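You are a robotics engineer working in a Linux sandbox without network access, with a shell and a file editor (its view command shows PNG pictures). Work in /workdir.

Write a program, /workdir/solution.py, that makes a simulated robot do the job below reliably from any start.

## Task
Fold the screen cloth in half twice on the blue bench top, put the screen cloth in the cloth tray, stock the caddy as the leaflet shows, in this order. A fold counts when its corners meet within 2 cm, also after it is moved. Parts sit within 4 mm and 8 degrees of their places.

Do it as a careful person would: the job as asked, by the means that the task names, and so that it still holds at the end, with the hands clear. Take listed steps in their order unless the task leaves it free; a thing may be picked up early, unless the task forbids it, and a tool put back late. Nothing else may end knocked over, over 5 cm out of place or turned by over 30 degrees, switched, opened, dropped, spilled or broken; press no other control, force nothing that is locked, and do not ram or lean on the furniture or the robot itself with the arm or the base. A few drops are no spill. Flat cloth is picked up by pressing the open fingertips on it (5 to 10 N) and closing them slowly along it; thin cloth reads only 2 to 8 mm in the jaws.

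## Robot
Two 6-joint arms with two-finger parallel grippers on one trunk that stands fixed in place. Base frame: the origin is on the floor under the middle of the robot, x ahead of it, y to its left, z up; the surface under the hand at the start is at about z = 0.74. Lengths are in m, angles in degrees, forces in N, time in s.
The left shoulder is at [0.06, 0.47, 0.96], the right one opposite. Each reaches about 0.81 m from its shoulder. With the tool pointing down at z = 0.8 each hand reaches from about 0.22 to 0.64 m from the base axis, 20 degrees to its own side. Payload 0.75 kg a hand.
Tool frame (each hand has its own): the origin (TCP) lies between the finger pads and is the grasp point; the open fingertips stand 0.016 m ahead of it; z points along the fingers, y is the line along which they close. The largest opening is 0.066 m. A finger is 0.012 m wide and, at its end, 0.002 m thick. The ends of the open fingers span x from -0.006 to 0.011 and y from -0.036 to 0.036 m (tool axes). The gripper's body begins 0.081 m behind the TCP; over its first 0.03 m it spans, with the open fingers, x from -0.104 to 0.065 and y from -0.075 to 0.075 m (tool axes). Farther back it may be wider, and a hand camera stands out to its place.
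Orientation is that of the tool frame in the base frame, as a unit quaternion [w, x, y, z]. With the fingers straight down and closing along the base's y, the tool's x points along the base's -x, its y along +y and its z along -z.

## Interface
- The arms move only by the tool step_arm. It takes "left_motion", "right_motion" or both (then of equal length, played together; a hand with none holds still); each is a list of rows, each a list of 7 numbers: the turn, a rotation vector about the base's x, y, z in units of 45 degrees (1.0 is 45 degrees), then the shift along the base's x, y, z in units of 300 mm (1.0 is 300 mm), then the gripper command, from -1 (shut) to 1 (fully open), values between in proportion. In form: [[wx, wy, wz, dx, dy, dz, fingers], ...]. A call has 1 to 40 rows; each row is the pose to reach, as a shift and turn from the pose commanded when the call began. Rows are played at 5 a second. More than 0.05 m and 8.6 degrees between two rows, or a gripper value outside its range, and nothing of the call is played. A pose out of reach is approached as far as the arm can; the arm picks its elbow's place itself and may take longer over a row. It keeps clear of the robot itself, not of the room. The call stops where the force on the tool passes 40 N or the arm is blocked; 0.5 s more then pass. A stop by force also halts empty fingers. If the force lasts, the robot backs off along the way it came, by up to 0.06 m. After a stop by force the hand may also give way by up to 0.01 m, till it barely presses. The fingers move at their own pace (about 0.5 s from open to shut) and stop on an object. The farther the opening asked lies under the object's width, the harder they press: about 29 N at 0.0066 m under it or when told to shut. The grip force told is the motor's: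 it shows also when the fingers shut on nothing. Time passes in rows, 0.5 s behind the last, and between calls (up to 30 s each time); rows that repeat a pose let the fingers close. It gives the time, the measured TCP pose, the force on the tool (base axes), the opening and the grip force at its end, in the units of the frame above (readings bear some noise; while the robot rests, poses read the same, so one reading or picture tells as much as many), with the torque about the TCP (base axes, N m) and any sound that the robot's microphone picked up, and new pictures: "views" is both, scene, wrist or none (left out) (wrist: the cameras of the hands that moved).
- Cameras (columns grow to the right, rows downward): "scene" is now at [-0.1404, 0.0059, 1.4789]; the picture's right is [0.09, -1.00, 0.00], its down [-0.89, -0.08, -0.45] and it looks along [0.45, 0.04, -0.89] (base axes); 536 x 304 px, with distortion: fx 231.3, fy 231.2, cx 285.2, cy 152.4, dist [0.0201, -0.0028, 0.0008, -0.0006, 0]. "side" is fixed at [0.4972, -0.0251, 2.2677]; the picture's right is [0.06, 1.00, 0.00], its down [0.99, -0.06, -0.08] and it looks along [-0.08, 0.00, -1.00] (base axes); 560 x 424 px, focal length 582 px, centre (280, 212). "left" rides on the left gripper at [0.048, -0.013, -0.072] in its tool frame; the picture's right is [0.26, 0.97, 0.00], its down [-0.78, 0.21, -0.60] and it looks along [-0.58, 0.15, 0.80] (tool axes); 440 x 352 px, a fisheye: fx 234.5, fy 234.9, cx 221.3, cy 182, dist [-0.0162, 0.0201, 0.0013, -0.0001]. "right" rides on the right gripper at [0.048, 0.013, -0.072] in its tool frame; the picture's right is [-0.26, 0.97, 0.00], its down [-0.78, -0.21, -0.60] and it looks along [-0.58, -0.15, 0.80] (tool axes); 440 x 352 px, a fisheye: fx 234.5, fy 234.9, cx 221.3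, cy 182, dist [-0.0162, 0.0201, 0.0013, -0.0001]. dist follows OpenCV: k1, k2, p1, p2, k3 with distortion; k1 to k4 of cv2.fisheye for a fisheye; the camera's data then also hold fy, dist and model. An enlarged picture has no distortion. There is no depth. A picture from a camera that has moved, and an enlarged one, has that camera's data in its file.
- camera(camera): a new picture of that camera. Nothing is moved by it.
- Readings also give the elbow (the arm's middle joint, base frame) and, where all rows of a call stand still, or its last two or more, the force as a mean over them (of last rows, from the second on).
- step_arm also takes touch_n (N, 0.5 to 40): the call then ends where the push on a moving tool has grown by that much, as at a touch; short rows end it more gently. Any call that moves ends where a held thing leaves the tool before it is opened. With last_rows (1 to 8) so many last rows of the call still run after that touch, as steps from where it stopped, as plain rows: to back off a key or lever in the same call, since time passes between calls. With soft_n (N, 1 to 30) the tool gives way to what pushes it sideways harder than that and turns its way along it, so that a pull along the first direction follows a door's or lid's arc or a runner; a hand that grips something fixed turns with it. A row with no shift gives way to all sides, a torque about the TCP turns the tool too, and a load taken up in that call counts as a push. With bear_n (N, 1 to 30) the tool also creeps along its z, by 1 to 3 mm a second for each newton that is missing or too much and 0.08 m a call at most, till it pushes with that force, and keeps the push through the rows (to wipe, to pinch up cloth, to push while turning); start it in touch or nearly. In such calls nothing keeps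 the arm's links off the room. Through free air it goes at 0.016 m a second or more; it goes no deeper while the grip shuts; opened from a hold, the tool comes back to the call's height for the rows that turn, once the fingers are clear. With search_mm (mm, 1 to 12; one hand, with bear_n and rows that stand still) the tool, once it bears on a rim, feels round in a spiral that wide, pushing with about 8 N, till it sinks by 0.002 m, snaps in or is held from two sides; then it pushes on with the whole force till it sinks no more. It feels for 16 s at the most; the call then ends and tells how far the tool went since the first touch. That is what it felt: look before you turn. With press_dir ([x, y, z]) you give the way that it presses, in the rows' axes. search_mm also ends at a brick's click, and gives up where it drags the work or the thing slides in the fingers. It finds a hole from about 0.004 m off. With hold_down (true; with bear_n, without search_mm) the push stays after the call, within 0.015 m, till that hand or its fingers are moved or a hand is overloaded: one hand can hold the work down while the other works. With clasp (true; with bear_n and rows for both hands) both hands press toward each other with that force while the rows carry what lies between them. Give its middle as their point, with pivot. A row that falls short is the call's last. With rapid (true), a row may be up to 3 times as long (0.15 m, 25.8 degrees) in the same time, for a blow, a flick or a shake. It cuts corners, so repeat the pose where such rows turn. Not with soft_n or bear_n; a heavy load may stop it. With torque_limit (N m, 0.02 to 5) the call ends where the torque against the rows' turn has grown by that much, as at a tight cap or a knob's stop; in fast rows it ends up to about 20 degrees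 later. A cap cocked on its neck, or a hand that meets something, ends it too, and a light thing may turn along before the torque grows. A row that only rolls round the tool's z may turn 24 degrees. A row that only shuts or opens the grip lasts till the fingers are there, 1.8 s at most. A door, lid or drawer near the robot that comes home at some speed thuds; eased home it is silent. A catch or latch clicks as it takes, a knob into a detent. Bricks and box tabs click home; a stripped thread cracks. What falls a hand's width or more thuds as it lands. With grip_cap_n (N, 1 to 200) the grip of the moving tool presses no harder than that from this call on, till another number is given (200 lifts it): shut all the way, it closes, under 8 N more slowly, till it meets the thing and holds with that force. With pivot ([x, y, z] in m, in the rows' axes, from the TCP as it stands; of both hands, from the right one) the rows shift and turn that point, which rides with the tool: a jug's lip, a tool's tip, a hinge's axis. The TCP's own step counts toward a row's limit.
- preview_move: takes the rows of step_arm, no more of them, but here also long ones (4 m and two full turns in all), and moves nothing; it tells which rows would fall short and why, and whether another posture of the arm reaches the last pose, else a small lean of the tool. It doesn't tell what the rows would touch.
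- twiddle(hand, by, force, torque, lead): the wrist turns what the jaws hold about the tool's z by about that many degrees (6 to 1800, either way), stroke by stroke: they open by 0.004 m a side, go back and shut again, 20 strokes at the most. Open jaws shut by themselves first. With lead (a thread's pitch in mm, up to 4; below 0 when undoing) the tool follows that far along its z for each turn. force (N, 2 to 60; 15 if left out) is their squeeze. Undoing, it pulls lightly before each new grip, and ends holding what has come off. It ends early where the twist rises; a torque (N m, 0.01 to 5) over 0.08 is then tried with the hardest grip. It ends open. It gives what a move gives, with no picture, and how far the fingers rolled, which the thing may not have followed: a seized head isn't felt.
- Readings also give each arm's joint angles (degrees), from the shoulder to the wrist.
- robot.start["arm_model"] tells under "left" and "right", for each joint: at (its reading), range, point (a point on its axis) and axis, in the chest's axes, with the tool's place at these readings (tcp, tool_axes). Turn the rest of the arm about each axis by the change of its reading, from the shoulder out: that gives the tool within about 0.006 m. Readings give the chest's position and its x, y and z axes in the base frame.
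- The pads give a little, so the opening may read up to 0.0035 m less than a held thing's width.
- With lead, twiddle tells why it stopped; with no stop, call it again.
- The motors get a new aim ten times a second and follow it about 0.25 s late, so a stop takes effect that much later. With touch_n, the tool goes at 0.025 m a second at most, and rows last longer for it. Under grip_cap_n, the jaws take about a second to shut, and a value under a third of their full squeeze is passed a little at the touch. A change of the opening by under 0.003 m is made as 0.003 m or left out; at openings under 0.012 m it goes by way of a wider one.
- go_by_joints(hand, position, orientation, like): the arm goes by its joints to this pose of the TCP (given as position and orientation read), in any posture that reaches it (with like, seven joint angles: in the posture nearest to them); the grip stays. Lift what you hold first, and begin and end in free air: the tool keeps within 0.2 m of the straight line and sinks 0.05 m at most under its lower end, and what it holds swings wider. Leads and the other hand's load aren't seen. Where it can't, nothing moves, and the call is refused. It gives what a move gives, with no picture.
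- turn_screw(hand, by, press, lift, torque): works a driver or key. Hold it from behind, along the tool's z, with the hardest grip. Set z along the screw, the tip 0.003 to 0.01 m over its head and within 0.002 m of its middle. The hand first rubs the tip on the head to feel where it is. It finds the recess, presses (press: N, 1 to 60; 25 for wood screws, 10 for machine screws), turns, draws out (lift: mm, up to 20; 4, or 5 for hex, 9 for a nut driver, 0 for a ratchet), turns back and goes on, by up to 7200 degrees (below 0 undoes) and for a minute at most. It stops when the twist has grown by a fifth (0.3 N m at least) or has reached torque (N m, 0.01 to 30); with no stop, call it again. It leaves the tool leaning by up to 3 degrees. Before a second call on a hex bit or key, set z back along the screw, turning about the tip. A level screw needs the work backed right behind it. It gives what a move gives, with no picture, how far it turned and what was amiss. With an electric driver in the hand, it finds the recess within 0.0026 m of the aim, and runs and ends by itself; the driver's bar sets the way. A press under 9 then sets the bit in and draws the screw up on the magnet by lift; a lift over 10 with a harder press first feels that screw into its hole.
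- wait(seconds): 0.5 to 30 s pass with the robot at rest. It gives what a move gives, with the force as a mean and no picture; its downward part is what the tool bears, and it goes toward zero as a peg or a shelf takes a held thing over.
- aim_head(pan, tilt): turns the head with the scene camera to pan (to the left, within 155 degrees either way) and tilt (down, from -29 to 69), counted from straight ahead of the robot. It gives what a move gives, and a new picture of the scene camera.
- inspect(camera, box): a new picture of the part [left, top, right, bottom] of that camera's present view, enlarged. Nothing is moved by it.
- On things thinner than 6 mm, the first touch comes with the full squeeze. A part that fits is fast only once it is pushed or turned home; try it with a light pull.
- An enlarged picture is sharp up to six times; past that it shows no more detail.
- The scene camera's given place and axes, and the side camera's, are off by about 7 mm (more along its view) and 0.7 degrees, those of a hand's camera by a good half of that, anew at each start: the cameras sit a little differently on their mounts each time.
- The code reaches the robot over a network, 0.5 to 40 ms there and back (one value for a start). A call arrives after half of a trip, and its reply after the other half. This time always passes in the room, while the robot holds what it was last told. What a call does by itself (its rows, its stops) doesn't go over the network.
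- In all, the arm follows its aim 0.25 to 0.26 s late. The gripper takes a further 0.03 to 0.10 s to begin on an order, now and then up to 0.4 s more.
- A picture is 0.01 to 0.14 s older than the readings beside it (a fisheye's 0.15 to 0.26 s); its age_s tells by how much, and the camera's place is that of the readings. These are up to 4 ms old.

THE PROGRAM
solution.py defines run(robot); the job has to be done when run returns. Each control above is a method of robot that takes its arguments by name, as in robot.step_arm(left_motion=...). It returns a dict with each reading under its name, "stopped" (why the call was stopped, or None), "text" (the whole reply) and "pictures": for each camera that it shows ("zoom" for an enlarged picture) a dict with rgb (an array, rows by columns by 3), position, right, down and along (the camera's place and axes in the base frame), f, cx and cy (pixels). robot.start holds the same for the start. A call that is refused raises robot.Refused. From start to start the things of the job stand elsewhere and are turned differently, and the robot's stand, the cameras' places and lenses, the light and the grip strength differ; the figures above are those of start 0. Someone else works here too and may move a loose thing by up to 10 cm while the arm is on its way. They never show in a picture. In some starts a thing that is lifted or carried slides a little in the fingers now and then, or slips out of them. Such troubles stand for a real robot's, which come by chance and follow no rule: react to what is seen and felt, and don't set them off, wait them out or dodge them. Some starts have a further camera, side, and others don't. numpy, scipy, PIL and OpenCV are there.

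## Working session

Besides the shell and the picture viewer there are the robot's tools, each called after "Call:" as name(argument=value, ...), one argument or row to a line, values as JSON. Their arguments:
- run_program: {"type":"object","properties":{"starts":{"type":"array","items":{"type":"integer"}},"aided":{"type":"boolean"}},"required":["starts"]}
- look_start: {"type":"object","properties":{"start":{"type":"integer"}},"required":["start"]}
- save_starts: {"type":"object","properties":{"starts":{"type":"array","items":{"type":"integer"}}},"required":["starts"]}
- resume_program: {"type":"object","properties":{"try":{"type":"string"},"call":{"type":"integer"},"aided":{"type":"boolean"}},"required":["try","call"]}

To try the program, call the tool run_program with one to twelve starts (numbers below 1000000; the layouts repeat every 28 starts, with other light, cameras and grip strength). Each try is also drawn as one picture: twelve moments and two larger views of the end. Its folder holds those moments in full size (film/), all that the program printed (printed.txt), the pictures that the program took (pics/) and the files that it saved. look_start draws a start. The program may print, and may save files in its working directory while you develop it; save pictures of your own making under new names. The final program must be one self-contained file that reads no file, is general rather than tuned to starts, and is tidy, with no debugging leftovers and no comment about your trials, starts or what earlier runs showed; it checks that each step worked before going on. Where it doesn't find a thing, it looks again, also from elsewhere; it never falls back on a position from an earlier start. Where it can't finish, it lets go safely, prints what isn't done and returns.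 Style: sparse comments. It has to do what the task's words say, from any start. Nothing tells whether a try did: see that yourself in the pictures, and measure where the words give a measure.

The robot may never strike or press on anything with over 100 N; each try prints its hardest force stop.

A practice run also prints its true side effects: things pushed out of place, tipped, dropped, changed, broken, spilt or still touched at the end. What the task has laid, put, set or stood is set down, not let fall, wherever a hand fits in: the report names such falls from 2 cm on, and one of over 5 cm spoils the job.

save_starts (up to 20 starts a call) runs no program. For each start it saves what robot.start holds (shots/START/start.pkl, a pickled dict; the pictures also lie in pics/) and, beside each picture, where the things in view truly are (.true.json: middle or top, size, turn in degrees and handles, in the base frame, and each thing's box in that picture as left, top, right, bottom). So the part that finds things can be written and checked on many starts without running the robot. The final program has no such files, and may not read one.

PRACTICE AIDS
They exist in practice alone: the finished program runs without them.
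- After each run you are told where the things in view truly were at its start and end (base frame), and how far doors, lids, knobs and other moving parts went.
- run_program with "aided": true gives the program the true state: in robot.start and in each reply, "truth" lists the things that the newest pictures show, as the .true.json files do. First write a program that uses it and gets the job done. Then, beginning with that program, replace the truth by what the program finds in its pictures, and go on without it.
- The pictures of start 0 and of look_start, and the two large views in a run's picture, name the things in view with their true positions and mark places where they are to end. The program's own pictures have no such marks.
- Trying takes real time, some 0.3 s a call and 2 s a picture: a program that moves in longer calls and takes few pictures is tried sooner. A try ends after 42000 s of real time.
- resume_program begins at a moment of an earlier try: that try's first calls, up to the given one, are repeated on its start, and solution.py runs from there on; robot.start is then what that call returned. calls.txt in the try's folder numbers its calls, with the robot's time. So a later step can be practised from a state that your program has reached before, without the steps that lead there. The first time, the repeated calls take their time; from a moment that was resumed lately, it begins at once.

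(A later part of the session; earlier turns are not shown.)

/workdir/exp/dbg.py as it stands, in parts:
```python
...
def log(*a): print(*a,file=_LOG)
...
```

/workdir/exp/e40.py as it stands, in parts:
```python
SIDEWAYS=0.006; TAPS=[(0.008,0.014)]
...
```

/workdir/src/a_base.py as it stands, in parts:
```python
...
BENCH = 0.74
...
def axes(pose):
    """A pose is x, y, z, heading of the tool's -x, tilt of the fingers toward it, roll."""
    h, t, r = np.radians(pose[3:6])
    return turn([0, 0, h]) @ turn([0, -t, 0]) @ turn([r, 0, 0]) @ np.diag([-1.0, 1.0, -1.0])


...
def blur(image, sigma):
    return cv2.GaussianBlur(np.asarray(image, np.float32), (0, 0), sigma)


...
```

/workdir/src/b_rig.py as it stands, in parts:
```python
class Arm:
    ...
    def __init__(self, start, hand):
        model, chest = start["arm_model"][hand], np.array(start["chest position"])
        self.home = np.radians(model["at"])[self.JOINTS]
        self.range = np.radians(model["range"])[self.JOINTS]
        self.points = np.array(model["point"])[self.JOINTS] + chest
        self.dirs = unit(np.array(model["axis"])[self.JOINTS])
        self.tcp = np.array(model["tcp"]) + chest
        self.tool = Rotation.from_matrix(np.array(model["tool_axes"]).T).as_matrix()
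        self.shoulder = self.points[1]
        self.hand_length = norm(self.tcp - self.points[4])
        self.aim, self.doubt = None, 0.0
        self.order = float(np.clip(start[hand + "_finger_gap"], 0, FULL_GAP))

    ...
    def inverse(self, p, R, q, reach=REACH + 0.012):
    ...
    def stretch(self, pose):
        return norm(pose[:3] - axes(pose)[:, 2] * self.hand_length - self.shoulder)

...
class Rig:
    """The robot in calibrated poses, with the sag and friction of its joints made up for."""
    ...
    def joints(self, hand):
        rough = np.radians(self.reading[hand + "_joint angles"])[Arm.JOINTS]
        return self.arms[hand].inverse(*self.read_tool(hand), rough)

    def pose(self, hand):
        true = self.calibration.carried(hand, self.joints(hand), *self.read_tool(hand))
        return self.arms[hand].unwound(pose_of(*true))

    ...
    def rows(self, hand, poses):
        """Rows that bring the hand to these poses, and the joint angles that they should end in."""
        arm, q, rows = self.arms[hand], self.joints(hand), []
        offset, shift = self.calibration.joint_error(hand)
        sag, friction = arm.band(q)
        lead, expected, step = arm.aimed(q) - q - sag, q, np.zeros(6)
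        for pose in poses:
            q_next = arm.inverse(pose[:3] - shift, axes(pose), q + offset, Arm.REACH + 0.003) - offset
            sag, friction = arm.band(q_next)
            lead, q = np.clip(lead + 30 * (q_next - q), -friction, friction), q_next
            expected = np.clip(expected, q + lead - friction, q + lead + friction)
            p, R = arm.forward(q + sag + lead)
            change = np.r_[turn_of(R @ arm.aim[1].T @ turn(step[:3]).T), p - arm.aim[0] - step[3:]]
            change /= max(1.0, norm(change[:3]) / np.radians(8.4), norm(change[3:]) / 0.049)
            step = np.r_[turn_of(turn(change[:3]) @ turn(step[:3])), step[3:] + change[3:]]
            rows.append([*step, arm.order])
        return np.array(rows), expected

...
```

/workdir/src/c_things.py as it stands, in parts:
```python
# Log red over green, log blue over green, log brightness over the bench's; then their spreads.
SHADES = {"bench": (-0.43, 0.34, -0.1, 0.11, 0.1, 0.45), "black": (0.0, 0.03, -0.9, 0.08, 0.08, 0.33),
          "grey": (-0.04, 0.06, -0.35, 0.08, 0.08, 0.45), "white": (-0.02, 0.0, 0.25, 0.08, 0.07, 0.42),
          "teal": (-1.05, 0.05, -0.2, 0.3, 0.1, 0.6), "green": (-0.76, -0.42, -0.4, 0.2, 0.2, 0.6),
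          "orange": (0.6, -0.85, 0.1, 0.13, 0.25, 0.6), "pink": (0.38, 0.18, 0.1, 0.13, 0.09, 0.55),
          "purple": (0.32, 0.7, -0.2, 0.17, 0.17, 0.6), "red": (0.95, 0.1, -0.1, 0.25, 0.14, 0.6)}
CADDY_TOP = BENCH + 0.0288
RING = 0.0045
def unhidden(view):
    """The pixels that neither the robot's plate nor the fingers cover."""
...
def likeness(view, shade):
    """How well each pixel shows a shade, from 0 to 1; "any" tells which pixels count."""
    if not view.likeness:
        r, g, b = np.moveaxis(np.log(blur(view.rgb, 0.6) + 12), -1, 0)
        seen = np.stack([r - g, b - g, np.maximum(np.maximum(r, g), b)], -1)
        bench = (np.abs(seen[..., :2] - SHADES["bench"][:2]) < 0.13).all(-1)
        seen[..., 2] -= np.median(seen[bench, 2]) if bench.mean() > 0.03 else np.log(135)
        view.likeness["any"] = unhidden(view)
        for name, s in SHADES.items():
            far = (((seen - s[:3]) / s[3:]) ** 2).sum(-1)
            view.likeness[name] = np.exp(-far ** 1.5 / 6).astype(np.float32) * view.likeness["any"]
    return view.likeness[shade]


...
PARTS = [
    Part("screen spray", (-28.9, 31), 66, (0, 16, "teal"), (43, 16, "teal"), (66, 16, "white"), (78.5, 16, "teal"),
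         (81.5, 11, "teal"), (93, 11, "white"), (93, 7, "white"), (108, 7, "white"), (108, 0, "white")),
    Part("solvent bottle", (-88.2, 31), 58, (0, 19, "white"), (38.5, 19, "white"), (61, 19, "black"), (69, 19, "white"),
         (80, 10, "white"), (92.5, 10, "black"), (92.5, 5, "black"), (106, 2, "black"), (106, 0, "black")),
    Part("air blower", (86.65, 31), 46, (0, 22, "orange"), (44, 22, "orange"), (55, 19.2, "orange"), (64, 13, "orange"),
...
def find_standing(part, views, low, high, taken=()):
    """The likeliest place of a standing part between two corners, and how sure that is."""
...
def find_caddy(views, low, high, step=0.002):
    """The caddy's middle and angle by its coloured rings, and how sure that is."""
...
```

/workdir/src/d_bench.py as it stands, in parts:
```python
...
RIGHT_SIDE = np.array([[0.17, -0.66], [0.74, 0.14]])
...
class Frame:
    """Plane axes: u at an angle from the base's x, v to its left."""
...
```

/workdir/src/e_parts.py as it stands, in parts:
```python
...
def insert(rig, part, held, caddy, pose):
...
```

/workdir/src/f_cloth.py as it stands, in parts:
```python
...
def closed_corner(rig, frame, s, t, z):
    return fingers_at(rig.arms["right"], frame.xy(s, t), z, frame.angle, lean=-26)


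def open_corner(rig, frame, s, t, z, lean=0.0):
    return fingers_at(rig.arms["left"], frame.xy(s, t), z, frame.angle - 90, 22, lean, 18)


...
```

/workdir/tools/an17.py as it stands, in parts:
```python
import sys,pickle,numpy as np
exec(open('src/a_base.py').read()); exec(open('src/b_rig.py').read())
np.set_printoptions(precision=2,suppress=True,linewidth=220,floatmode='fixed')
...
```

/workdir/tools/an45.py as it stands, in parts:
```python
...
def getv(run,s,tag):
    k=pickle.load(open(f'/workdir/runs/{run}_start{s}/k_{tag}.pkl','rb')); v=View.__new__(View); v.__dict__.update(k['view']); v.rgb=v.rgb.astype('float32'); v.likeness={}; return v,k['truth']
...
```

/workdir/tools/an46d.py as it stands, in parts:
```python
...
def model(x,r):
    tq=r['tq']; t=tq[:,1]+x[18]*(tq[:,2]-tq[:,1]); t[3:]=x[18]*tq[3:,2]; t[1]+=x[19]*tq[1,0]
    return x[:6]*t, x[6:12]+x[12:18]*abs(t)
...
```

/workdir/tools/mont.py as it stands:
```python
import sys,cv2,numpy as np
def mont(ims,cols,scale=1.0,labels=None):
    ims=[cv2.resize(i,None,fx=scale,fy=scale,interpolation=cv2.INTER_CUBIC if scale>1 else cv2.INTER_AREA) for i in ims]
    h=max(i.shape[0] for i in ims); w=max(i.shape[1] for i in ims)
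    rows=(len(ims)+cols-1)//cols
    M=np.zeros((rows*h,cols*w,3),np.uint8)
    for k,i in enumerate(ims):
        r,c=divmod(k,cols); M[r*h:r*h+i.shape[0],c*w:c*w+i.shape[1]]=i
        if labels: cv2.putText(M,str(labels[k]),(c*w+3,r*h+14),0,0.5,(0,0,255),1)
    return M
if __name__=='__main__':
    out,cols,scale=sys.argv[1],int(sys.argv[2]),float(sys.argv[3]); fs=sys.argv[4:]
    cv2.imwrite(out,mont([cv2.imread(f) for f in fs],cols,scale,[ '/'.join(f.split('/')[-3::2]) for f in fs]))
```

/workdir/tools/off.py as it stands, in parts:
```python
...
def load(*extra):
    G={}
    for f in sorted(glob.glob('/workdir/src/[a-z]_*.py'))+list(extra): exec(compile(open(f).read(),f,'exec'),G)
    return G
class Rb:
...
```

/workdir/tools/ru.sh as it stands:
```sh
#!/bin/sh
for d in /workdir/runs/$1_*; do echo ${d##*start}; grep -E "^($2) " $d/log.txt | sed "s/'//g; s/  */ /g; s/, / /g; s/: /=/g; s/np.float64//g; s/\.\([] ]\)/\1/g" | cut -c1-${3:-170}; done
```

```bash
cd /workdir && tools/ru.sh 049 'C|N (plan|land|hold|variant|pinch)|FAILED|STOP|SHORT' 130
```

```text
61
N plan #33 [437 89] 0.0 16.3 [solvent bottle]
N plan #50 [437 89] 0.0 16.3 []
N pinch #67 [0.0024 0.0024] [ 0.1 -2.5 0 -0.1 0.4 0.3] [ 3 0.8 0.4 -0.2 0 -0.3]
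C f1 #75 (3 5 1) (1 1 2) c3,c2 (156 48) (-141 69) [-141.9 68.9] [159.3 54.9] [ nan 16.8]
N land #83 [-4.2 3.7] -4.2 3.6 3.1
C take #85 (-2 6 0) (-5 -1 10) c3,c2 (106 53) (-152 67) 5.0 60.0
C far #88 (-1 6 0) (-6 -1 10) c3,c2 (105 53) (11 55) [111.3 54.9] [105.5 58.6]
C f2 #95 (-1 6 0) (1 -0 13) (-10 -2 21) max 24 top 23 c3 (105 53 1) 
C tap #103 (-2 6 1) (3 -0 8) (-6 -1 13) max 14 top 22 c3 (105 53 0) 
N variant 1
N land #112 [5.9 5.8] -4.0 2.3 -2.9
N hold #114 [17.6 45.9] 7.4
C down #115 (6 5 12) (-8 1 47) (-12 2 44) max 48 top 65 c3 (24 66 17) 5.8
C tray #119 (1 5 1) (12 6 8) (6 7 13) max 16 top 26 c3 (53 65 4) [70 70.4]
C tap #126 (0 6 1) (11 8 4) (5 8 10) max 14 top 25 c3 (54 65 4) 
62
FAILED the caddy or one of its parts is not to be seen
63
N plan #33 [407 83.6] -3.2 18.8 []
N pinch #46 [0.0024 0.0024] [ 1.3 1.1 -0.4 0.2 0.5 0.1] [ 3.1 0.8 2.4 -0.1 0.6 -0.6]
C f1 #54 (4 6 1) (3 4 3) c3,c2 (146 62) (-151 64) [-150.9 69.5] [151.4 69.7] [nan 2.6]
N land #62 [-5 2.3] None 3.0 2.9
C take #64 (-0 7 1) (-8 -0 8) c3,c2 (129 65) (-127 66) 5.5 26.9
C far #67 (-0 7 1) (-7 -0 8) c3,c2 (129 65) (28 66) [136.6 69.7] [130.7 70.7]
C f2 #74 (-0 7 1) (2 -4 16) (-9 -7 23) max 28 top 24 c3 (129 65 0) 
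C tap #82 (-0 7 1) (5 -4 11) (-9 -5 21) max 25 top 22 c3 (129 65 0) 
N variant 0
N land #90 [5.4 5.3] -3.2 2.6 -3.0
N hold #92 [16.8 17.5] 12.5
C down #93 (154 52 8) (123 94 42) (117 102 45) max 163 top 65 c3 (-111 -41 19) 3.4
C tray #97 (162 49 -15) (180 101 -11) (166 107 -8) max 207 top 60 c3 (-111 -41 19) [69.6 64.3]
C tap #105 (162 49 -15) (180 101 -11) (166 107 -9) max 207 top 60 c3 (-111 -41 19) 
64
FAILED the caddy or one of its parts is not to be seen
65
FAILED the caddy or one of its parts is not to be seen
66
N plan #33 [437 128.8] 19.8 19.5 []
STOP call 47 stopped in row 5 (right hand)=the held thing left the tool; the commanded pose is now the measured one
N pinch #51 [0.0024 0.0024] [ 0.3 -2.9 0.5 -0.2 0.6 0.8] [ 1.3 6.9 0.7 0.3 0.5 -0.6]
C f1 #59 (5 9 1) (4 7 2) c3,c2 (146 61) (-151 60) [-149.8 69.1] [152.9 71.3] [nan 2.1]
N land #68 [-5.3 3.5] -5.6 2.2 2.8
C take #70 (-2 10 1) (-2 4 7) c3,c2 (67 78) (-186 63) 4.8 88.1
C far #73 (-1 10 1) (-1 3 7) c3,c2 (67 79) (-32 63) [76.8 71.3] [70.3 86.9]
SHORT call 78 f reach approached as far as the arm can=row 3 (row 3=joint 2 at its end (1 is at the shoulder); short by 0.012 m an
C f2 #80 (-1 10 1) (-4 0 18) (-11 -5 21) max 27 top 23 c3 (67 79 0) 
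C tap #88 (-1 10 1) (2 2 12) (-10 -4 19) max 24 top 23 c3 (67 79 0) 
N variant 0
N land #96 [5.2 5.7] -4.1 1.6 -2.9
N hold #98 [19.9 15.2] 7.1
C down #99 (-22 17 25) (-30 7 40) (-45 7 42) max 62 top 62 c3 (49 53 18) 5.3
C tray #103 (2 5 1) (16 -5 4) (10 -6 15) max 20 top 30 c3 (52 65 4) [70 72.2]
C tap #111 (1 5 1) (16 -5 4) (11 -7 11) max 19 top 30 c3 (52 67 4) 
67
FAILED the caddy or one of its parts is not to be seen
68
FAILED the caddy or one of its parts is not to be seen
69
N plan #37 [407 110.8] -2.8 17.5 []
N pinch #54 [0.0025 0.0025] [ 0.9 -0.6 -0.2 0.6 0.4 0.3] [ 5 6.6 2 -0.2 0.4 -0.3]
C f1 #62 (6 4 2) (5 4 2) c3,c2 (141 65) (-157 64) [-156 69.3] [149.3 70.8] [nan 2.9]
N land #70 [-5.2 4.5] -5.1 3.8 2.9
C take #72 (2 6 1) (-6 1 7) c3,c2 (124 68) (-132 64) 4.7 27.2
C far #75 (2 6 1) (-7 1 8) c3,c2 (124 68) (22 66) [134.1 70.8] [128.8 72.5]
C f2 #82 (2 6 1) (0 -2 15) (-8 -7 19) max 24 top 20 c3 (124 69 0) 
C tap #90 (2 6 1) (3 -3 12) (-7 -7 14) max 20 top 19 c3 (124 69 0) 
N variant 0
N land #98 [4.6 6.2] -2.5 2.0 -3.0
N hold #100 [12.5 18.1] 7.5
C down #102 (7 -8 0) (1 -3 11) (-7 -5 16) max 21 top 52 c3 (38 64 27) 5.6
C tray #106 (12 -8 0) (15 -5 17) (9 -7 24) max 27 top 35 c3 (50 73 4) [73.9 73.8]
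C tap #115 (12 -9 0) (15 -7 15) (9 -8 22) max 25 top 33 c3 (50 74 4) 
```

```bash
cd /workdir && tools/ru.sh 049 'N (parts|tray)' 130; tools/ru.sh 049 'N (stand|down|gap)' 130 | head -5
```

```text
61
N tray #27 [-0 -1] 0.28200000000000014
N parts #30 caddy 0.16 [-1 1] 0.74/2 0.74/1 0.58/3 0.76/0 0.78/1 0.63/1 0.70/1 0.74/1
62
N tray #27 [ 0 -1] 0.23800000000000007
N parts #30 caddy 0.13 [-2 1] 0.74/2 0.73/1 0.64/3 0.72/1 0.66/2 0.57/1 0.73/2 0.65/2
N parts #32 caddy 0.12 [-2 1] 0.51/2 0.69/1 0.62/3 0.70/1 0.64/2 0.56/2 0.71/2 0.45/2
N parts #34 caddy 0.11 [-2 1] 0.52/0 0.69/1 0.59/2 0.69/1 0.65/2 0.54/1 0.67/1 0.47/2
63
N tray #27 [0 0] 0.23600000000000007
N parts #30 caddy 0.17 [2 0] 0.78/1 0.70/2 0.66/3 0.78/2 0.65/1 0.65/3 0.77/2 0.46/2
64
N tray #27 [-1 -1] 0.23600000000000007
N parts #30 caddy 0.08 [ 3 -0] 0.60/4 0.37/2 0.58/4 0.51/1 0.42/1 0.50/2 0.64/1 0.48/1
N parts #32 caddy 0.06 [4 1] 0.57/3 0.34/346 0.55/3 0.46/0 0.42/1 0.49/2 0.59/2 0.45/1
N parts #34 caddy 0.05 [4 1] 0.54/3 0.35/3 0.52/2 0.49/1 0.43/0 0.48/1 0.58/2 0.45/1
65
N tray #27 [ 0 -1] 0.23600000000000007
N parts #30 caddy 0.13 [1 0] 0.70/2 0.66/3 0.49/1 0.69/4 0.61/2 0.67/3 0.62/3 0.58/3
N parts #32 caddy 0.12 [1 0] 0.66/2 0.67/2 0.52/1 0.67/4 0.56/1 0.65/3 0.61/3 0.56/3
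N parts #34 caddy 0.12 [1 0] 0.67/2 0.67/2 0.51/1 0.66/3 0.58/1 0.61/2 0.61/3 0.55/3
66
N tray #27 [-0 -0] 0.23600000000000007
N parts #30 caddy 0.18 [ 0 -0] 0.83/1 0.78/1 0.66/4 0.76/2 0.67/1 0.71/1 0.75/2 0.78/1
67
N tray #27 [ 1 -0] 0.23600000000000007
N parts #30 caddy 0.10 [ 1 -1] 0.55/2 0.70/2 0.59/3 0.63/3 0.64/3 0.65/5 0.63/4 0.52/1
N parts #32 caddy 0.08 [ 2 -1] 0.53/2 0.69/3 0.57/3 0.61/3 0.60/4 0.63/4 0.61/4 0.50/1
N parts #34 caddy 0.10 [2 0] 0.53/2 0.69/3 0.55/3 0.59/2 0.58/3 0.61/4 0.59/4 0.49/1
68
N tray #27 [2 1] 0.23800000000000007
N parts #30 caddy 0.13 [-0 -1] 0.82/1 0.67/2 0.64/4 0.81/1 0.77/1 0.50/6 0.78/1 0.71/0
N parts #32 caddy 0.12 [ 0 -0] 0.82/1 0.63/2 0.61/4 0.76/1 0.75/1 0.48/6 0.74/1 0.71/1
N parts #34 caddy 0.14 [-0 -1] 0.78/1 0.60/4 0.58/4 0.71/0 0.72/1 0.53/2 0.72/1 0.69/1
69
N tray #27 [ 1 -1] 0.23800000000000007
N parts #30 caddy 0.15 [ 1 -1] 0.74/1 0.71/1 0.61/4 0.78/1 0.77/2 0.71/3 0.75/1 0.61/1
N parts #32 caddy 0.14 [ 1 -0] 0.76/0 0.69/1 0.59/4 0.75/1 0.79/1 0.69/3 0.72/1 0.59/1
N parts #34 caddy 0.16 [ 0 -0] 0.71/0 0.70/1 0.58/2 0.73/1 0.77/1 0.64/1 0.70/0 0.59/1
61
N stand #35 solvent bottle [ 0.5 -0.8 1 ] 0.6 0.6
N down #37 [-1 1.6 -0.8 0.1 0.1 0.2] 0.7
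N gap #39 35.8 16.9
62
```

```bash
cd /workdir && f=""; for s in 61 63 66 69; do d=runs/049_start$s; f="$f $(ls $d/s_*l.png | tail -3 | tr '\n' ' ') $(ls $d/s_*z.png | tail -1)"; done; python tools/mont.py /tmp/m.png 4 0.9 $f
```

```text
(no output)
```

View /tmp/m.png

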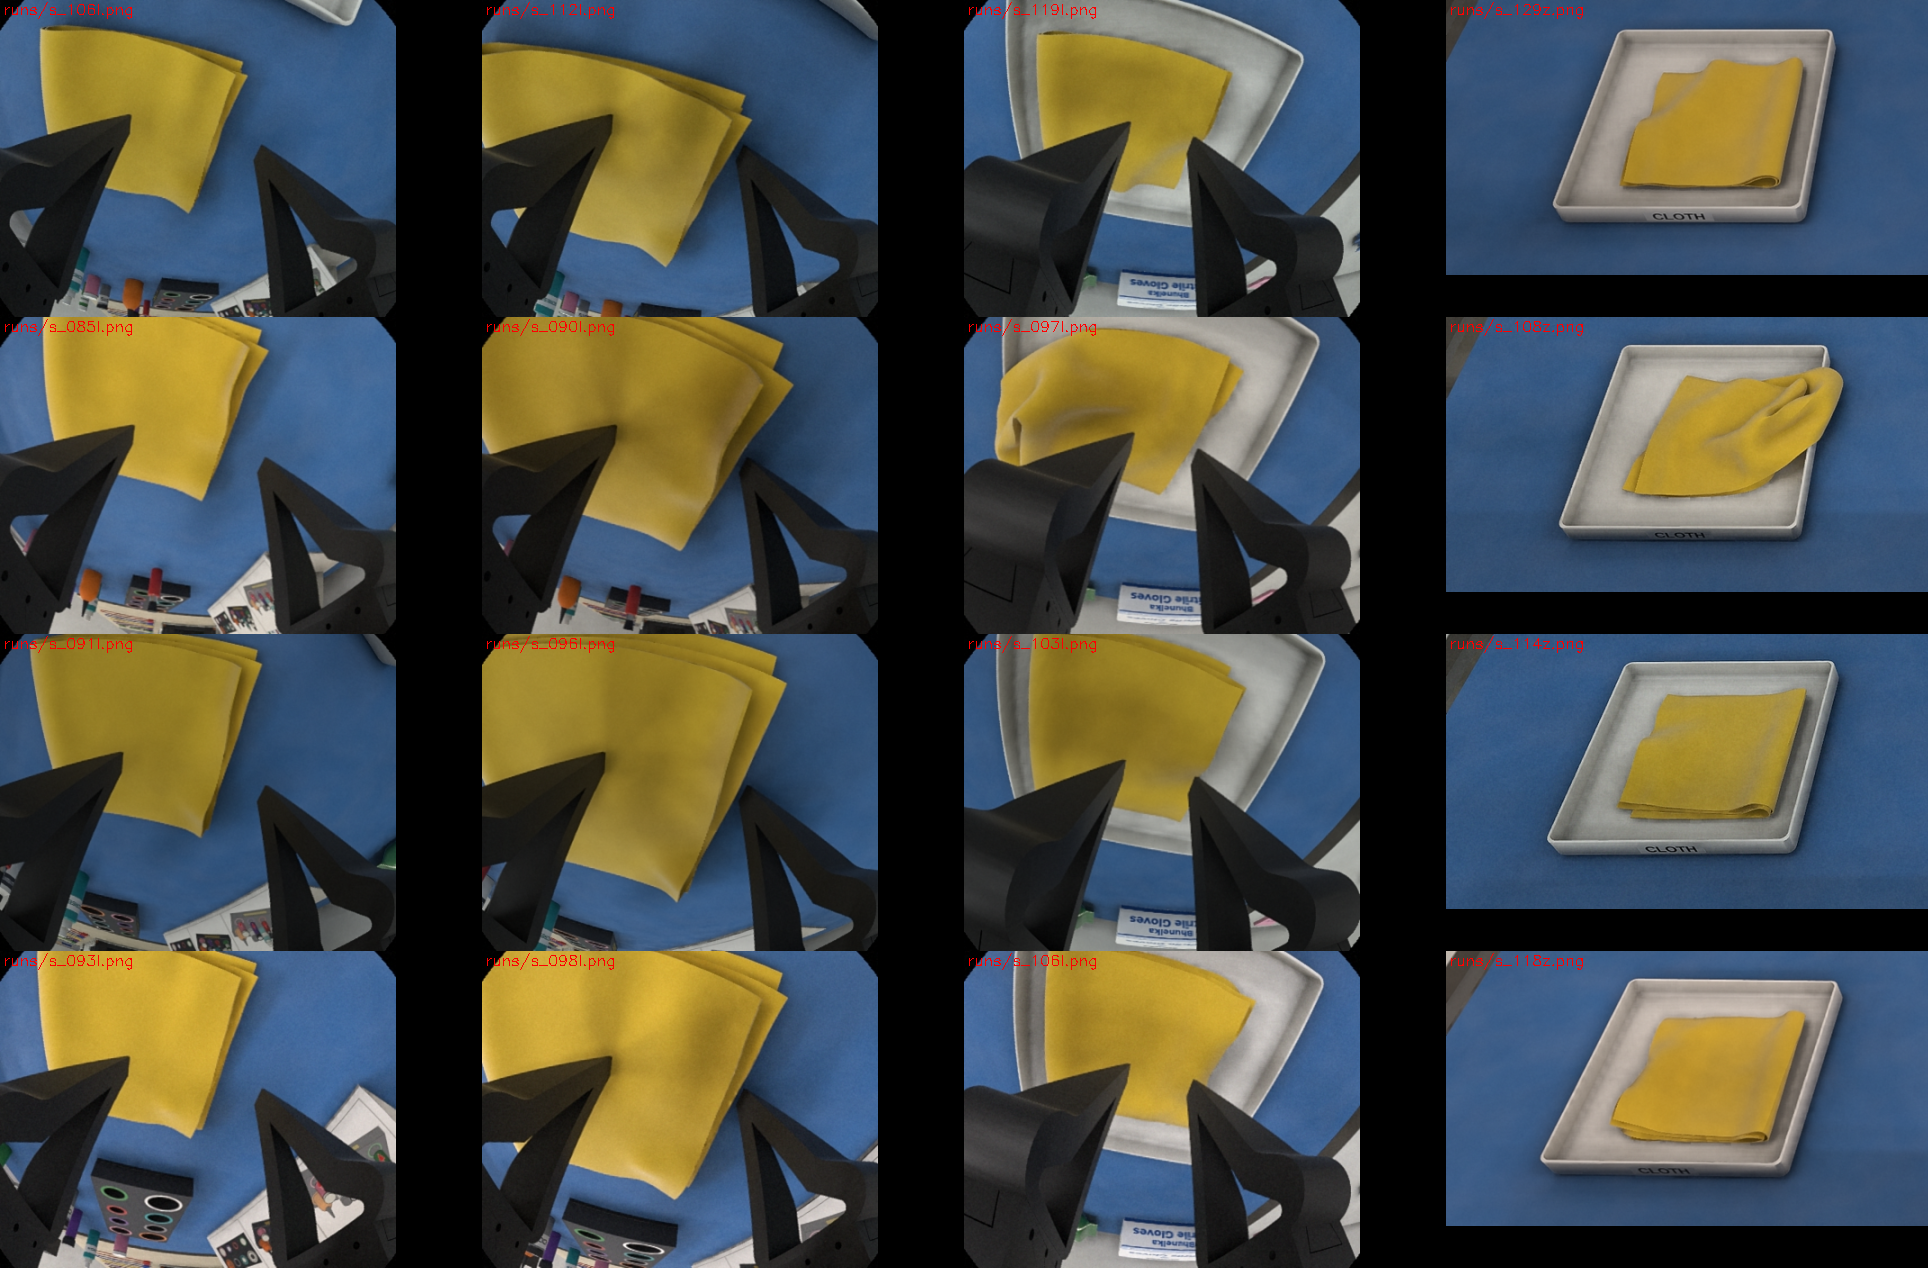

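```bash
cd /workdir && cat tools/off.py tools/an45.py | head -40; python tools/mont.py /tmp/m.png 4 1 runs/049_start64/s_028z.png runs/049_start64/s_030r.png runs/049_start64/s_032r.png runs/049_start64/s_034r.png runs/049_start67/s_028z.png runs/049_start67/s_030r.png runs/049_start62/s_028z.png runs/049_start62/s_032r.png
```

```text
import sys,pickle,glob,time; sys.path.insert(0,'/workdir/tools')
from tab2 import truth
def load(*extra):
    G={}
    for f in sorted(glob.glob('/workdir/src/[a-z]_*.py'))+list(extra): exec(compile(open(f).read(),f,'exec'),G)
    return G
class Rb:
    def __init__(s,n): s.start=pickle.load(open(f'/workdir/shots/{n}/start.pkl','rb'))
def views(G,run,start):
    K=pickle.load(open(f'/workdir/runs/{run}_start{start}/keep.pkl','rb'))
    for k in K.values():
        v=G['View'].__new__(G['View']); v.__dict__.update(k['view']); v.rgb=v.rgb.astype('float32'); v.likeness={}; k['view']=v
    return K
import sys; sys.path.insert(0,'/workdir/tools')
from off import *; G=load(); globals().update(G)
np.set_printoptions(precision=1,suppress=True,linewidth=200)
def getv(run,s,tag):
    k=pickle.load(open(f'/workdir/runs/{run}_start{s}/k_{tag}.pkl','rb')); v=View.__new__(View); v.__dict__.update(k['view']); v.rgb=v.rgb.astype('float32'); v.likeness={}; return v,k['truth']
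if __name__=='__main__':
  for i,p in enumerate(PARTS):
    out=[]
    for s in (0,8,35,54):
        try: v,T=getv('045',s,'p%d_03'%i)
        except Exception: continue
        C=T['cleaning caddy']; cad=np.r_[C['centre'][:2],C['yaw']]; P,R=v.tool
        held=(R.T@(UP*-p.hold)+[PAD_X,0,0],R[2]*[1,0,1])
        held,sh=see_held(p,v,held); held,sh=see_held(p,v,held); o=''
        for n in (3,4,5):
            v,T=getv('045',s,'p%d_%02d'%(i,n)); P,R=v.tool; t=T[p.name]; C=T['cleaning caddy']
            holes,_=fit_caddy(v,cad,(0.008,0.004,0.002,0.0015)); e=P+R@(held[0]+unit(held[1])*p.height/2)-holes[i]
            tr=np.array(t['centre'])-at(C['centre'][:2]+spun(p.hole,C['yaw']),CADDY_TOP); o+=' %s%d'%(((e-tr)@R*1000),t['tilt'])
        print(p.name[:6],s,o,np.degrees(R@held[1])[:2])
```

View /tmp/m.png

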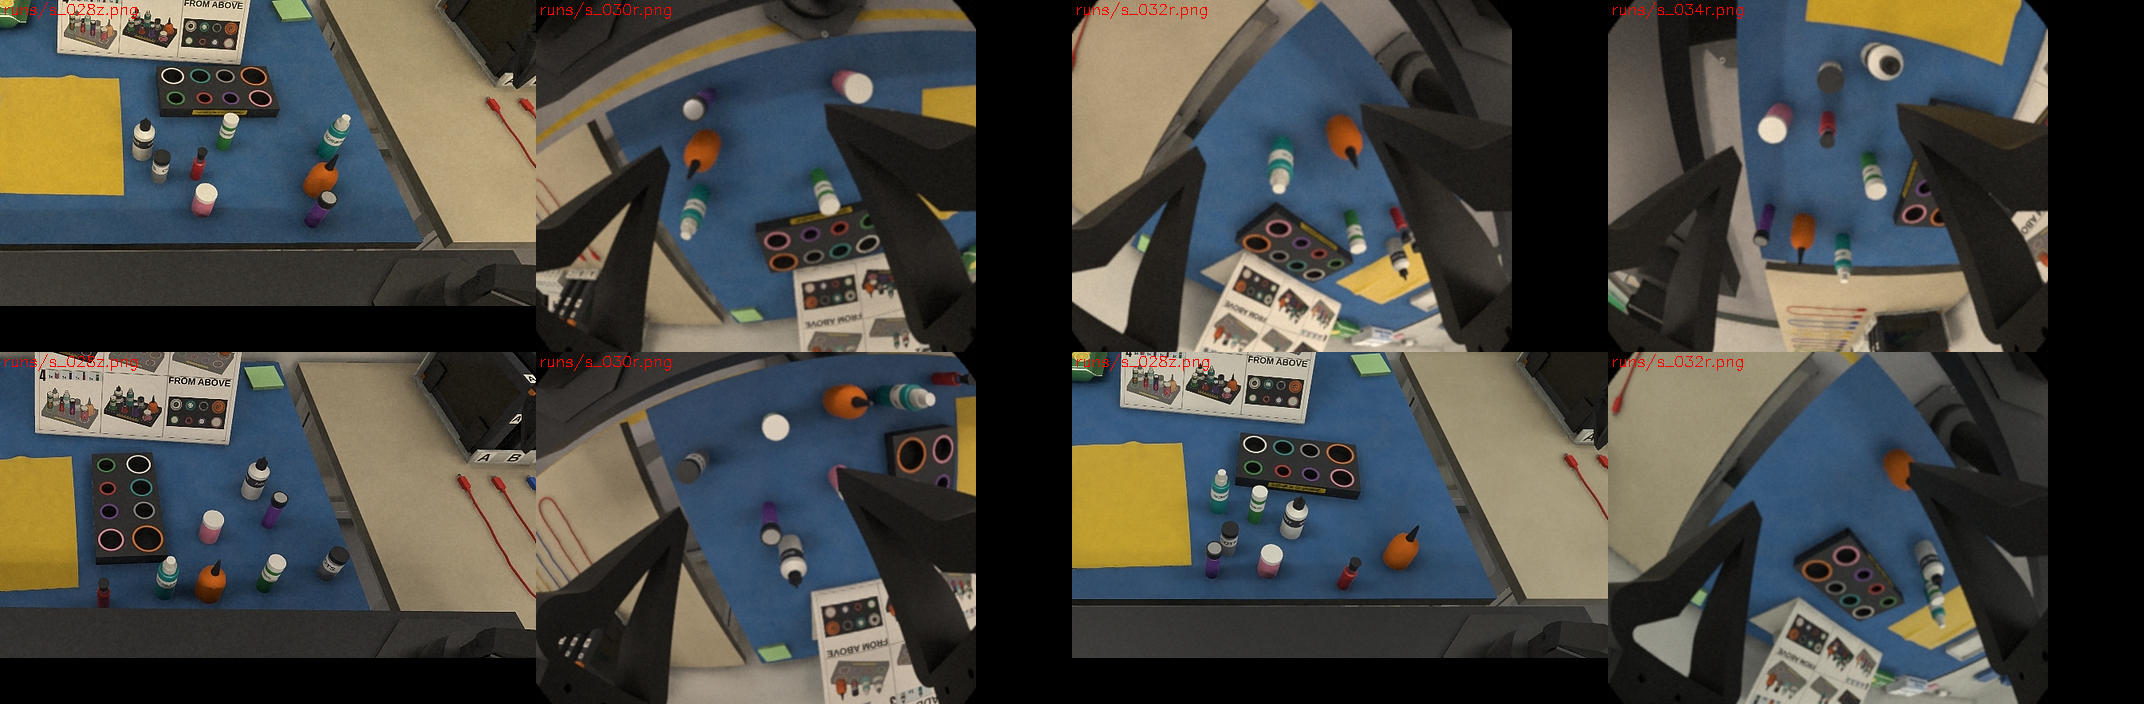

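```bash
cd /workdir && cat > tools/an49.py <<'E'
from an45 import *
import glob,os
np.set_printoptions(precision=2)
def bench_tone(view):
    r, g, b = np.moveaxis(np.log(blur(view.rgb, 0.6) + 12), -1, 0)
    seen = np.stack([r - g, b - g, np.maximum(np.maximum(r, g), b)], -1)
    bench = (np.abs(seen[..., :2] - SHADES["bench"][:2]) < 0.2).all(-1)
    return seen,np.median(seen[bench],axis=0)
def mk(gain):
    def likeness(view, shade):
        if not view.likeness:
            seen,tone=bench_tone(view)
            seen-= (tone-[*SHADES['bench'][:2],0])*[gain,gain,1]
            view.likeness["any"] = unhidden(view)
            for name, s in SHADES.items():
                far = (((seen - s[:3]) / s[3:]) ** 2).sum(-1)
                view.likeness[name] = np.exp(-far ** 1.5 / 6).astype(np.float32) * view.likeness["any"]
        return view.likeness[shade]
    return likeness
if __name__=='__main__':
  for run,s in [('048',s) for s in (57,58,59)]+[('049',s) for s in range(61,70)]:
    print(s,end=' ')
    for gain in (0,1):
        G['likeness']=mk(gain); vs=[getv(run,s,t)[0] for t in('028z','030r')]; T=getv(run,s,'030r')[1]
        if gain==0: print(*[bench_tone(v)[1] for v in vs],end=' ')
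        c,sure=find_caddy(vs,*RIGHT_SIDE); ev=[find_standing(p,vs,np.array(T[p.name]['centre'][:2])-.03,np.array(T[p.name]['centre'][:2])+.03)[1] for p in PARTS]
        print('| %.2f min %.2f mean %.2f'%(sure,min(ev),np.mean(ev)),end=' ')
    print()
E
cd tools && python an49.py
```

```text
57 [-0.39  0.33  4.78] [-0.39  0.33  4.8 ] | 0.16 min 0.67 mean 0.76 | 0.16 min 0.66 mean 0.74 
58 [-0.38  0.31  5.06] [-0.37  0.32  5.  ] | 0.18 min 0.69 mean 0.77 | 0.20 min 0.68 mean 0.75 
59 [-0.4   0.32  4.91] [-0.38  0.31  4.76] | 0.20 min 0.63 mean 0.74 | 0.21 min 0.66 mean 0.72 
61 [-0.36  0.33  4.82] [-0.34  0.32  4.94] | 0.16 min 0.58 mean 0.71 | 0.18 min 0.62 mean 0.74 
62 [-0.38  0.29  4.81] [-0.36  0.28  4.83] | 0.13 min 0.57 mean 0.68 | 0.18 min 0.63 mean 0.73 
63 [-0.38  0.33  4.91] [-0.34  0.31  4.99] | 0.17 min 0.46 mean 0.68 | 0.18 min 0.46 mean 0.67 
64 [-0.34  0.23  4.78] [-0.31  0.25  4.68] | 0.07 min 0.37 mean 0.51 | 0.16 min 0.70 mean 0.74 
65 [-0.35  0.27  4.74] [-0.33  0.27  4.75] | 0.13 min 0.49 mean 0.63 | 0.20 min 0.60 mean 0.71 
66 [-0.41  0.34  4.83] [-0.36  0.33  4.77] | 0.18 min 0.66 mean 0.74 | 0.18 min 0.70 mean 0.73 
67 [-0.35  0.28  4.66] [-0.31  0.27  4.69] | 0.10 min 0.51 mean 0.61 | 0.13 min 0.66 mean 0.72 
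68 [-0.37  0.33  4.8 ] [-0.32  0.32  4.73] | 0.13 min 0.50 mean 0.71 | 0.13 min 0.52 mean 0.73 
69 [-0.33  0.32  4.87] [-0.35  0.32  4.92] | 0.14 min 0.61 mean 0.71 | 0.15 min 0.63 mean 0.72 
```

```bash
cd /workdir && sed -n '76,80p' runs/049_start66/calls.txt | cut -c1-400; python - <<'E'
import sys; sys.path.insert(0,'tools')
from off import *; G=load(); globals().update(G)
np.set_printoptions(precision=3,suppress=True,linewidth=200)
rig=Rig(Rb(10)); a=rig.arms['right']; print(np.degrees(a.range).round(), np.degrees(a.home).round())
f=Frame((0.437,0.1288),19.8); q=rig.joints('right')
for s in (0.0,0.018,0.026,0.048,0.052):
    p=closed_corner(rig,f,s,-0.045,0.012); q=a.inverse(p[:3],axes(p),q); print(p,a.stretch(p),np.degrees(q).round(1))
a=rig.arms['left'];q=rig.joints('left'); print(np.degrees(a.range).round())
for s in (0.038,0.07):
    p=open_corner(rig,f,s,0.055,0.012); q=a.inverse(p[:3],axes(p),q); print(p,a.stretch(p),np.degrees(q).round(1))
E
grep -h SHORT runs/04[789]*/log.txt | cut -c1-260
```

```text
76 127.9 s step_arm
77 129.4 s step_arm
78 130.5 s step_arm
79 132.3 s step_arm
80 138.8 s step_arm
[[-175.  175.]
 [-104.   70.]
 [   2.  178.]
 [-175.  175.]
 [-105.  126.]
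 [-175.  175.]] [41. 11. 90. -0. 80. 41.]
[ 0.455  0.077  0.766 18.438 14.66  36.56 ] 0.578431251484552 [46.9 65.5 45.8 37.5 44.6  2. ]
[ 0.471  0.082  0.766 17.355 19.667 40.037] 0.578319733926804 [46.  66.6 45.8 43.6 39.8 -6.1]
[ 0.478  0.085  0.766 17.036 20.963 40.859] 0.5816310714285927 [45.6 67.9 43.7 44.4 39.5 -7.2]
[ 0.498  0.091  0.766 14.574 28.423 46.433] 0.5811415609503051 [ 44.5  69.8  44.   57.7  33.3 -23.2]
[ 0.501  0.092  0.765 14.07  29.663 47.405] 0.5817965501579946 [ 44.3  70.4  43.6  60.   32.7 -25.9]
[[-175.  175.]
 [-104.   70.]
 [   2.  178.]
 [-175.  175.]
 [-105.  126.]
 [-175.  175.]]
[  0.453   0.196   0.77  -70.2    22.      0.   ] 0.4201776306434911 [ 28.9  33.9 103.4  30.3  29.3 -66.3]
[  0.483   0.207   0.77  -70.2    22.      0.   ] 0.4419455644155902 [ 25.8  36.8  97.5  28.8  32.9 -67. ]
SHORT call 78 f reach, approached as far as the arm can: row 3 (row 3: joint 2 at its end (1 is at the shoulder); short by 0.012 m and 3.0 degrees)
```

```bash
cd /workdir
python - <<'E'
import re
def sub(f,a,b,n=1):
    s=open(f).read(); assert s.count(a)>=1,(f,a); open(f,'w').write(s.replace(a,b) if n==0 else s.replace(a,b,n))
sub('src/c_things.py','''        bench = (np.abs(seen[..., :2] - SHADES["bench"][:2]) < 0.13).all(-1)
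        seen[..., 2] -= np.median(seen[bench, 2]) if bench.mean() > 0.03 else np.log(135)
''','''        bench = (np.abs(seen[..., :2] - BENCH_TONE[:2]) < 0.2).all(-1)
        seen -= np.median(seen[bench], axis=0) - BENCH_TONE if bench.mean() > 0.03 else [0, 0, np.log(135)]
''')
sub('src/c_things.py','CADDY_TOP = BENCH + 0.0288','BENCH_TONE = np.array([-0.39, 0.325, 0])\nCADDY_TOP = BENCH + 0.0288')
sub('src/c_things.py','"bench": (-0.43, 0.34,','"bench": (-0.41, 0.33,')
sub('src/c_things.py','''def likeness(view, shade):
    """How well each pixel shows a shade, from 0 to 1; "any" tells which pixels count."""''','''def likeness(view, shade):
    """How well each pixel shows a shade, from 0 to 1, with the bench as colour standard; "any" tells which pixels count."""''')
sub('src/b_rig.py','''            q_next = arm.inverse(pose[:3] - shift, axes(pose), q + offset, Arm.REACH + 0.003) - offset
''','''            q_next = np.clip(arm.inverse(pose[:3] - shift, axes(pose), q + offset, Arm.REACH + 0.003) - offset, *arm.range.T)
''')
sub('src/b_rig.py','self.range = np.radians(model["range"])[self.JOINTS]','self.range = np.radians(model["range"])[self.JOINTS] + [0.025, -0.025]')
E
cat exp/e36.py | head -40; sed -n '1,12p' runs/047_start8/log.txt | cut -c1-200
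```

```text
def run(robot):
    rig=Rig(Spy(robot)); prep_right(rig); T=rig.robot.T; arm=rig.arms['right']
    rig.scene(); v=rig.zoom(at([[0.17,0.05],[0.17,-0.62],[0.7,0.05],[0.7,-0.62]],0.78))
    rig.move({'right':np.array([0.27,-0.3,1.0,0,-5,0])},rest=3,pace=0.04); W=[v,rig.wrist('right')]
    caddy,_=find_caddy(W,np.array([0.25,-0.66]),[0.76,0.14]); P={}
    for p in PARTS: P[p]=find_standing(p,W,[0.17,-0.66],[0.7,0.1])[0]
    for i,p in enumerate(PARTS):
        TAG[0]='p%d'%i; CNT[0]=0
        S=[TRUNK,Solid(caddy[:2],CADDY_TOP,(.24,.125),0,caddy[2])]+[x for q in PARTS if q is not p for x in q.solids(P[q])]
        hole=caddy[:2]+spun(p.hole,caddy[2]); a,b,m=plan_move(arm,p,at(P[p],BENCH),at(hole,HOLE_FLOOR),S); note('---',p.name,a[3:5],b[3])
        held=pick(rig,p,at(P[p],BENCH),a)
        if held is None: continue
        caddy=insert(rig,p,held,caddy,b); P[p]=hole; rig.wrist('right')
        t=T[p.name]; C=T['cleaning caddy']; log('T',p.name,((t['centre'][:2]-spun(p.hole,C['yaw'])-C['centre'][:2])*1000).round(),t['tilt'],t['foot_top_z'][0])
    rig.move(PARK,pace=0.04)
right [False, True, True, True]
N --- screen spray [ 2.9 10. ] 23.44
N stand screen spray [ 4.4 16.5  4.2] 0.83 0.70
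N down [-0.1 -1.6  6.3  0.2  0.1  0.2] 0.68
N gap 29.90 17.40
N held [0.1 0.8 0.6] [ 0.8 -1. ] 0.44 0.30
N over [-1.8 -7.1 10. ] [-0.1  0.  -0.1] 0.40 true [ -1.5 -14.4] z2 t1
N over [ 1.1 -7.7 -0.1] [ 0.9 -0.4 -0.1] 0.42 true [ 1.5 -8.4] z-1 t1
N over [-0.3  0.9  2.4] [ 1.  -0.5 -0.6] 0.44 true [ 0.5 -0.4] z2 t1
N in [-0.6 -0.3 -0.7] [3.8, 2.4, 4.0] [ 1.  -0.7 -0.5] 0.38 true [-0.5 -1.4] z-8 t1
N seat [-0.3 -0.3 -0.1] [10.8, 5.0, 9.6]
T screen spray [-1. -1.] 0 0.745
```

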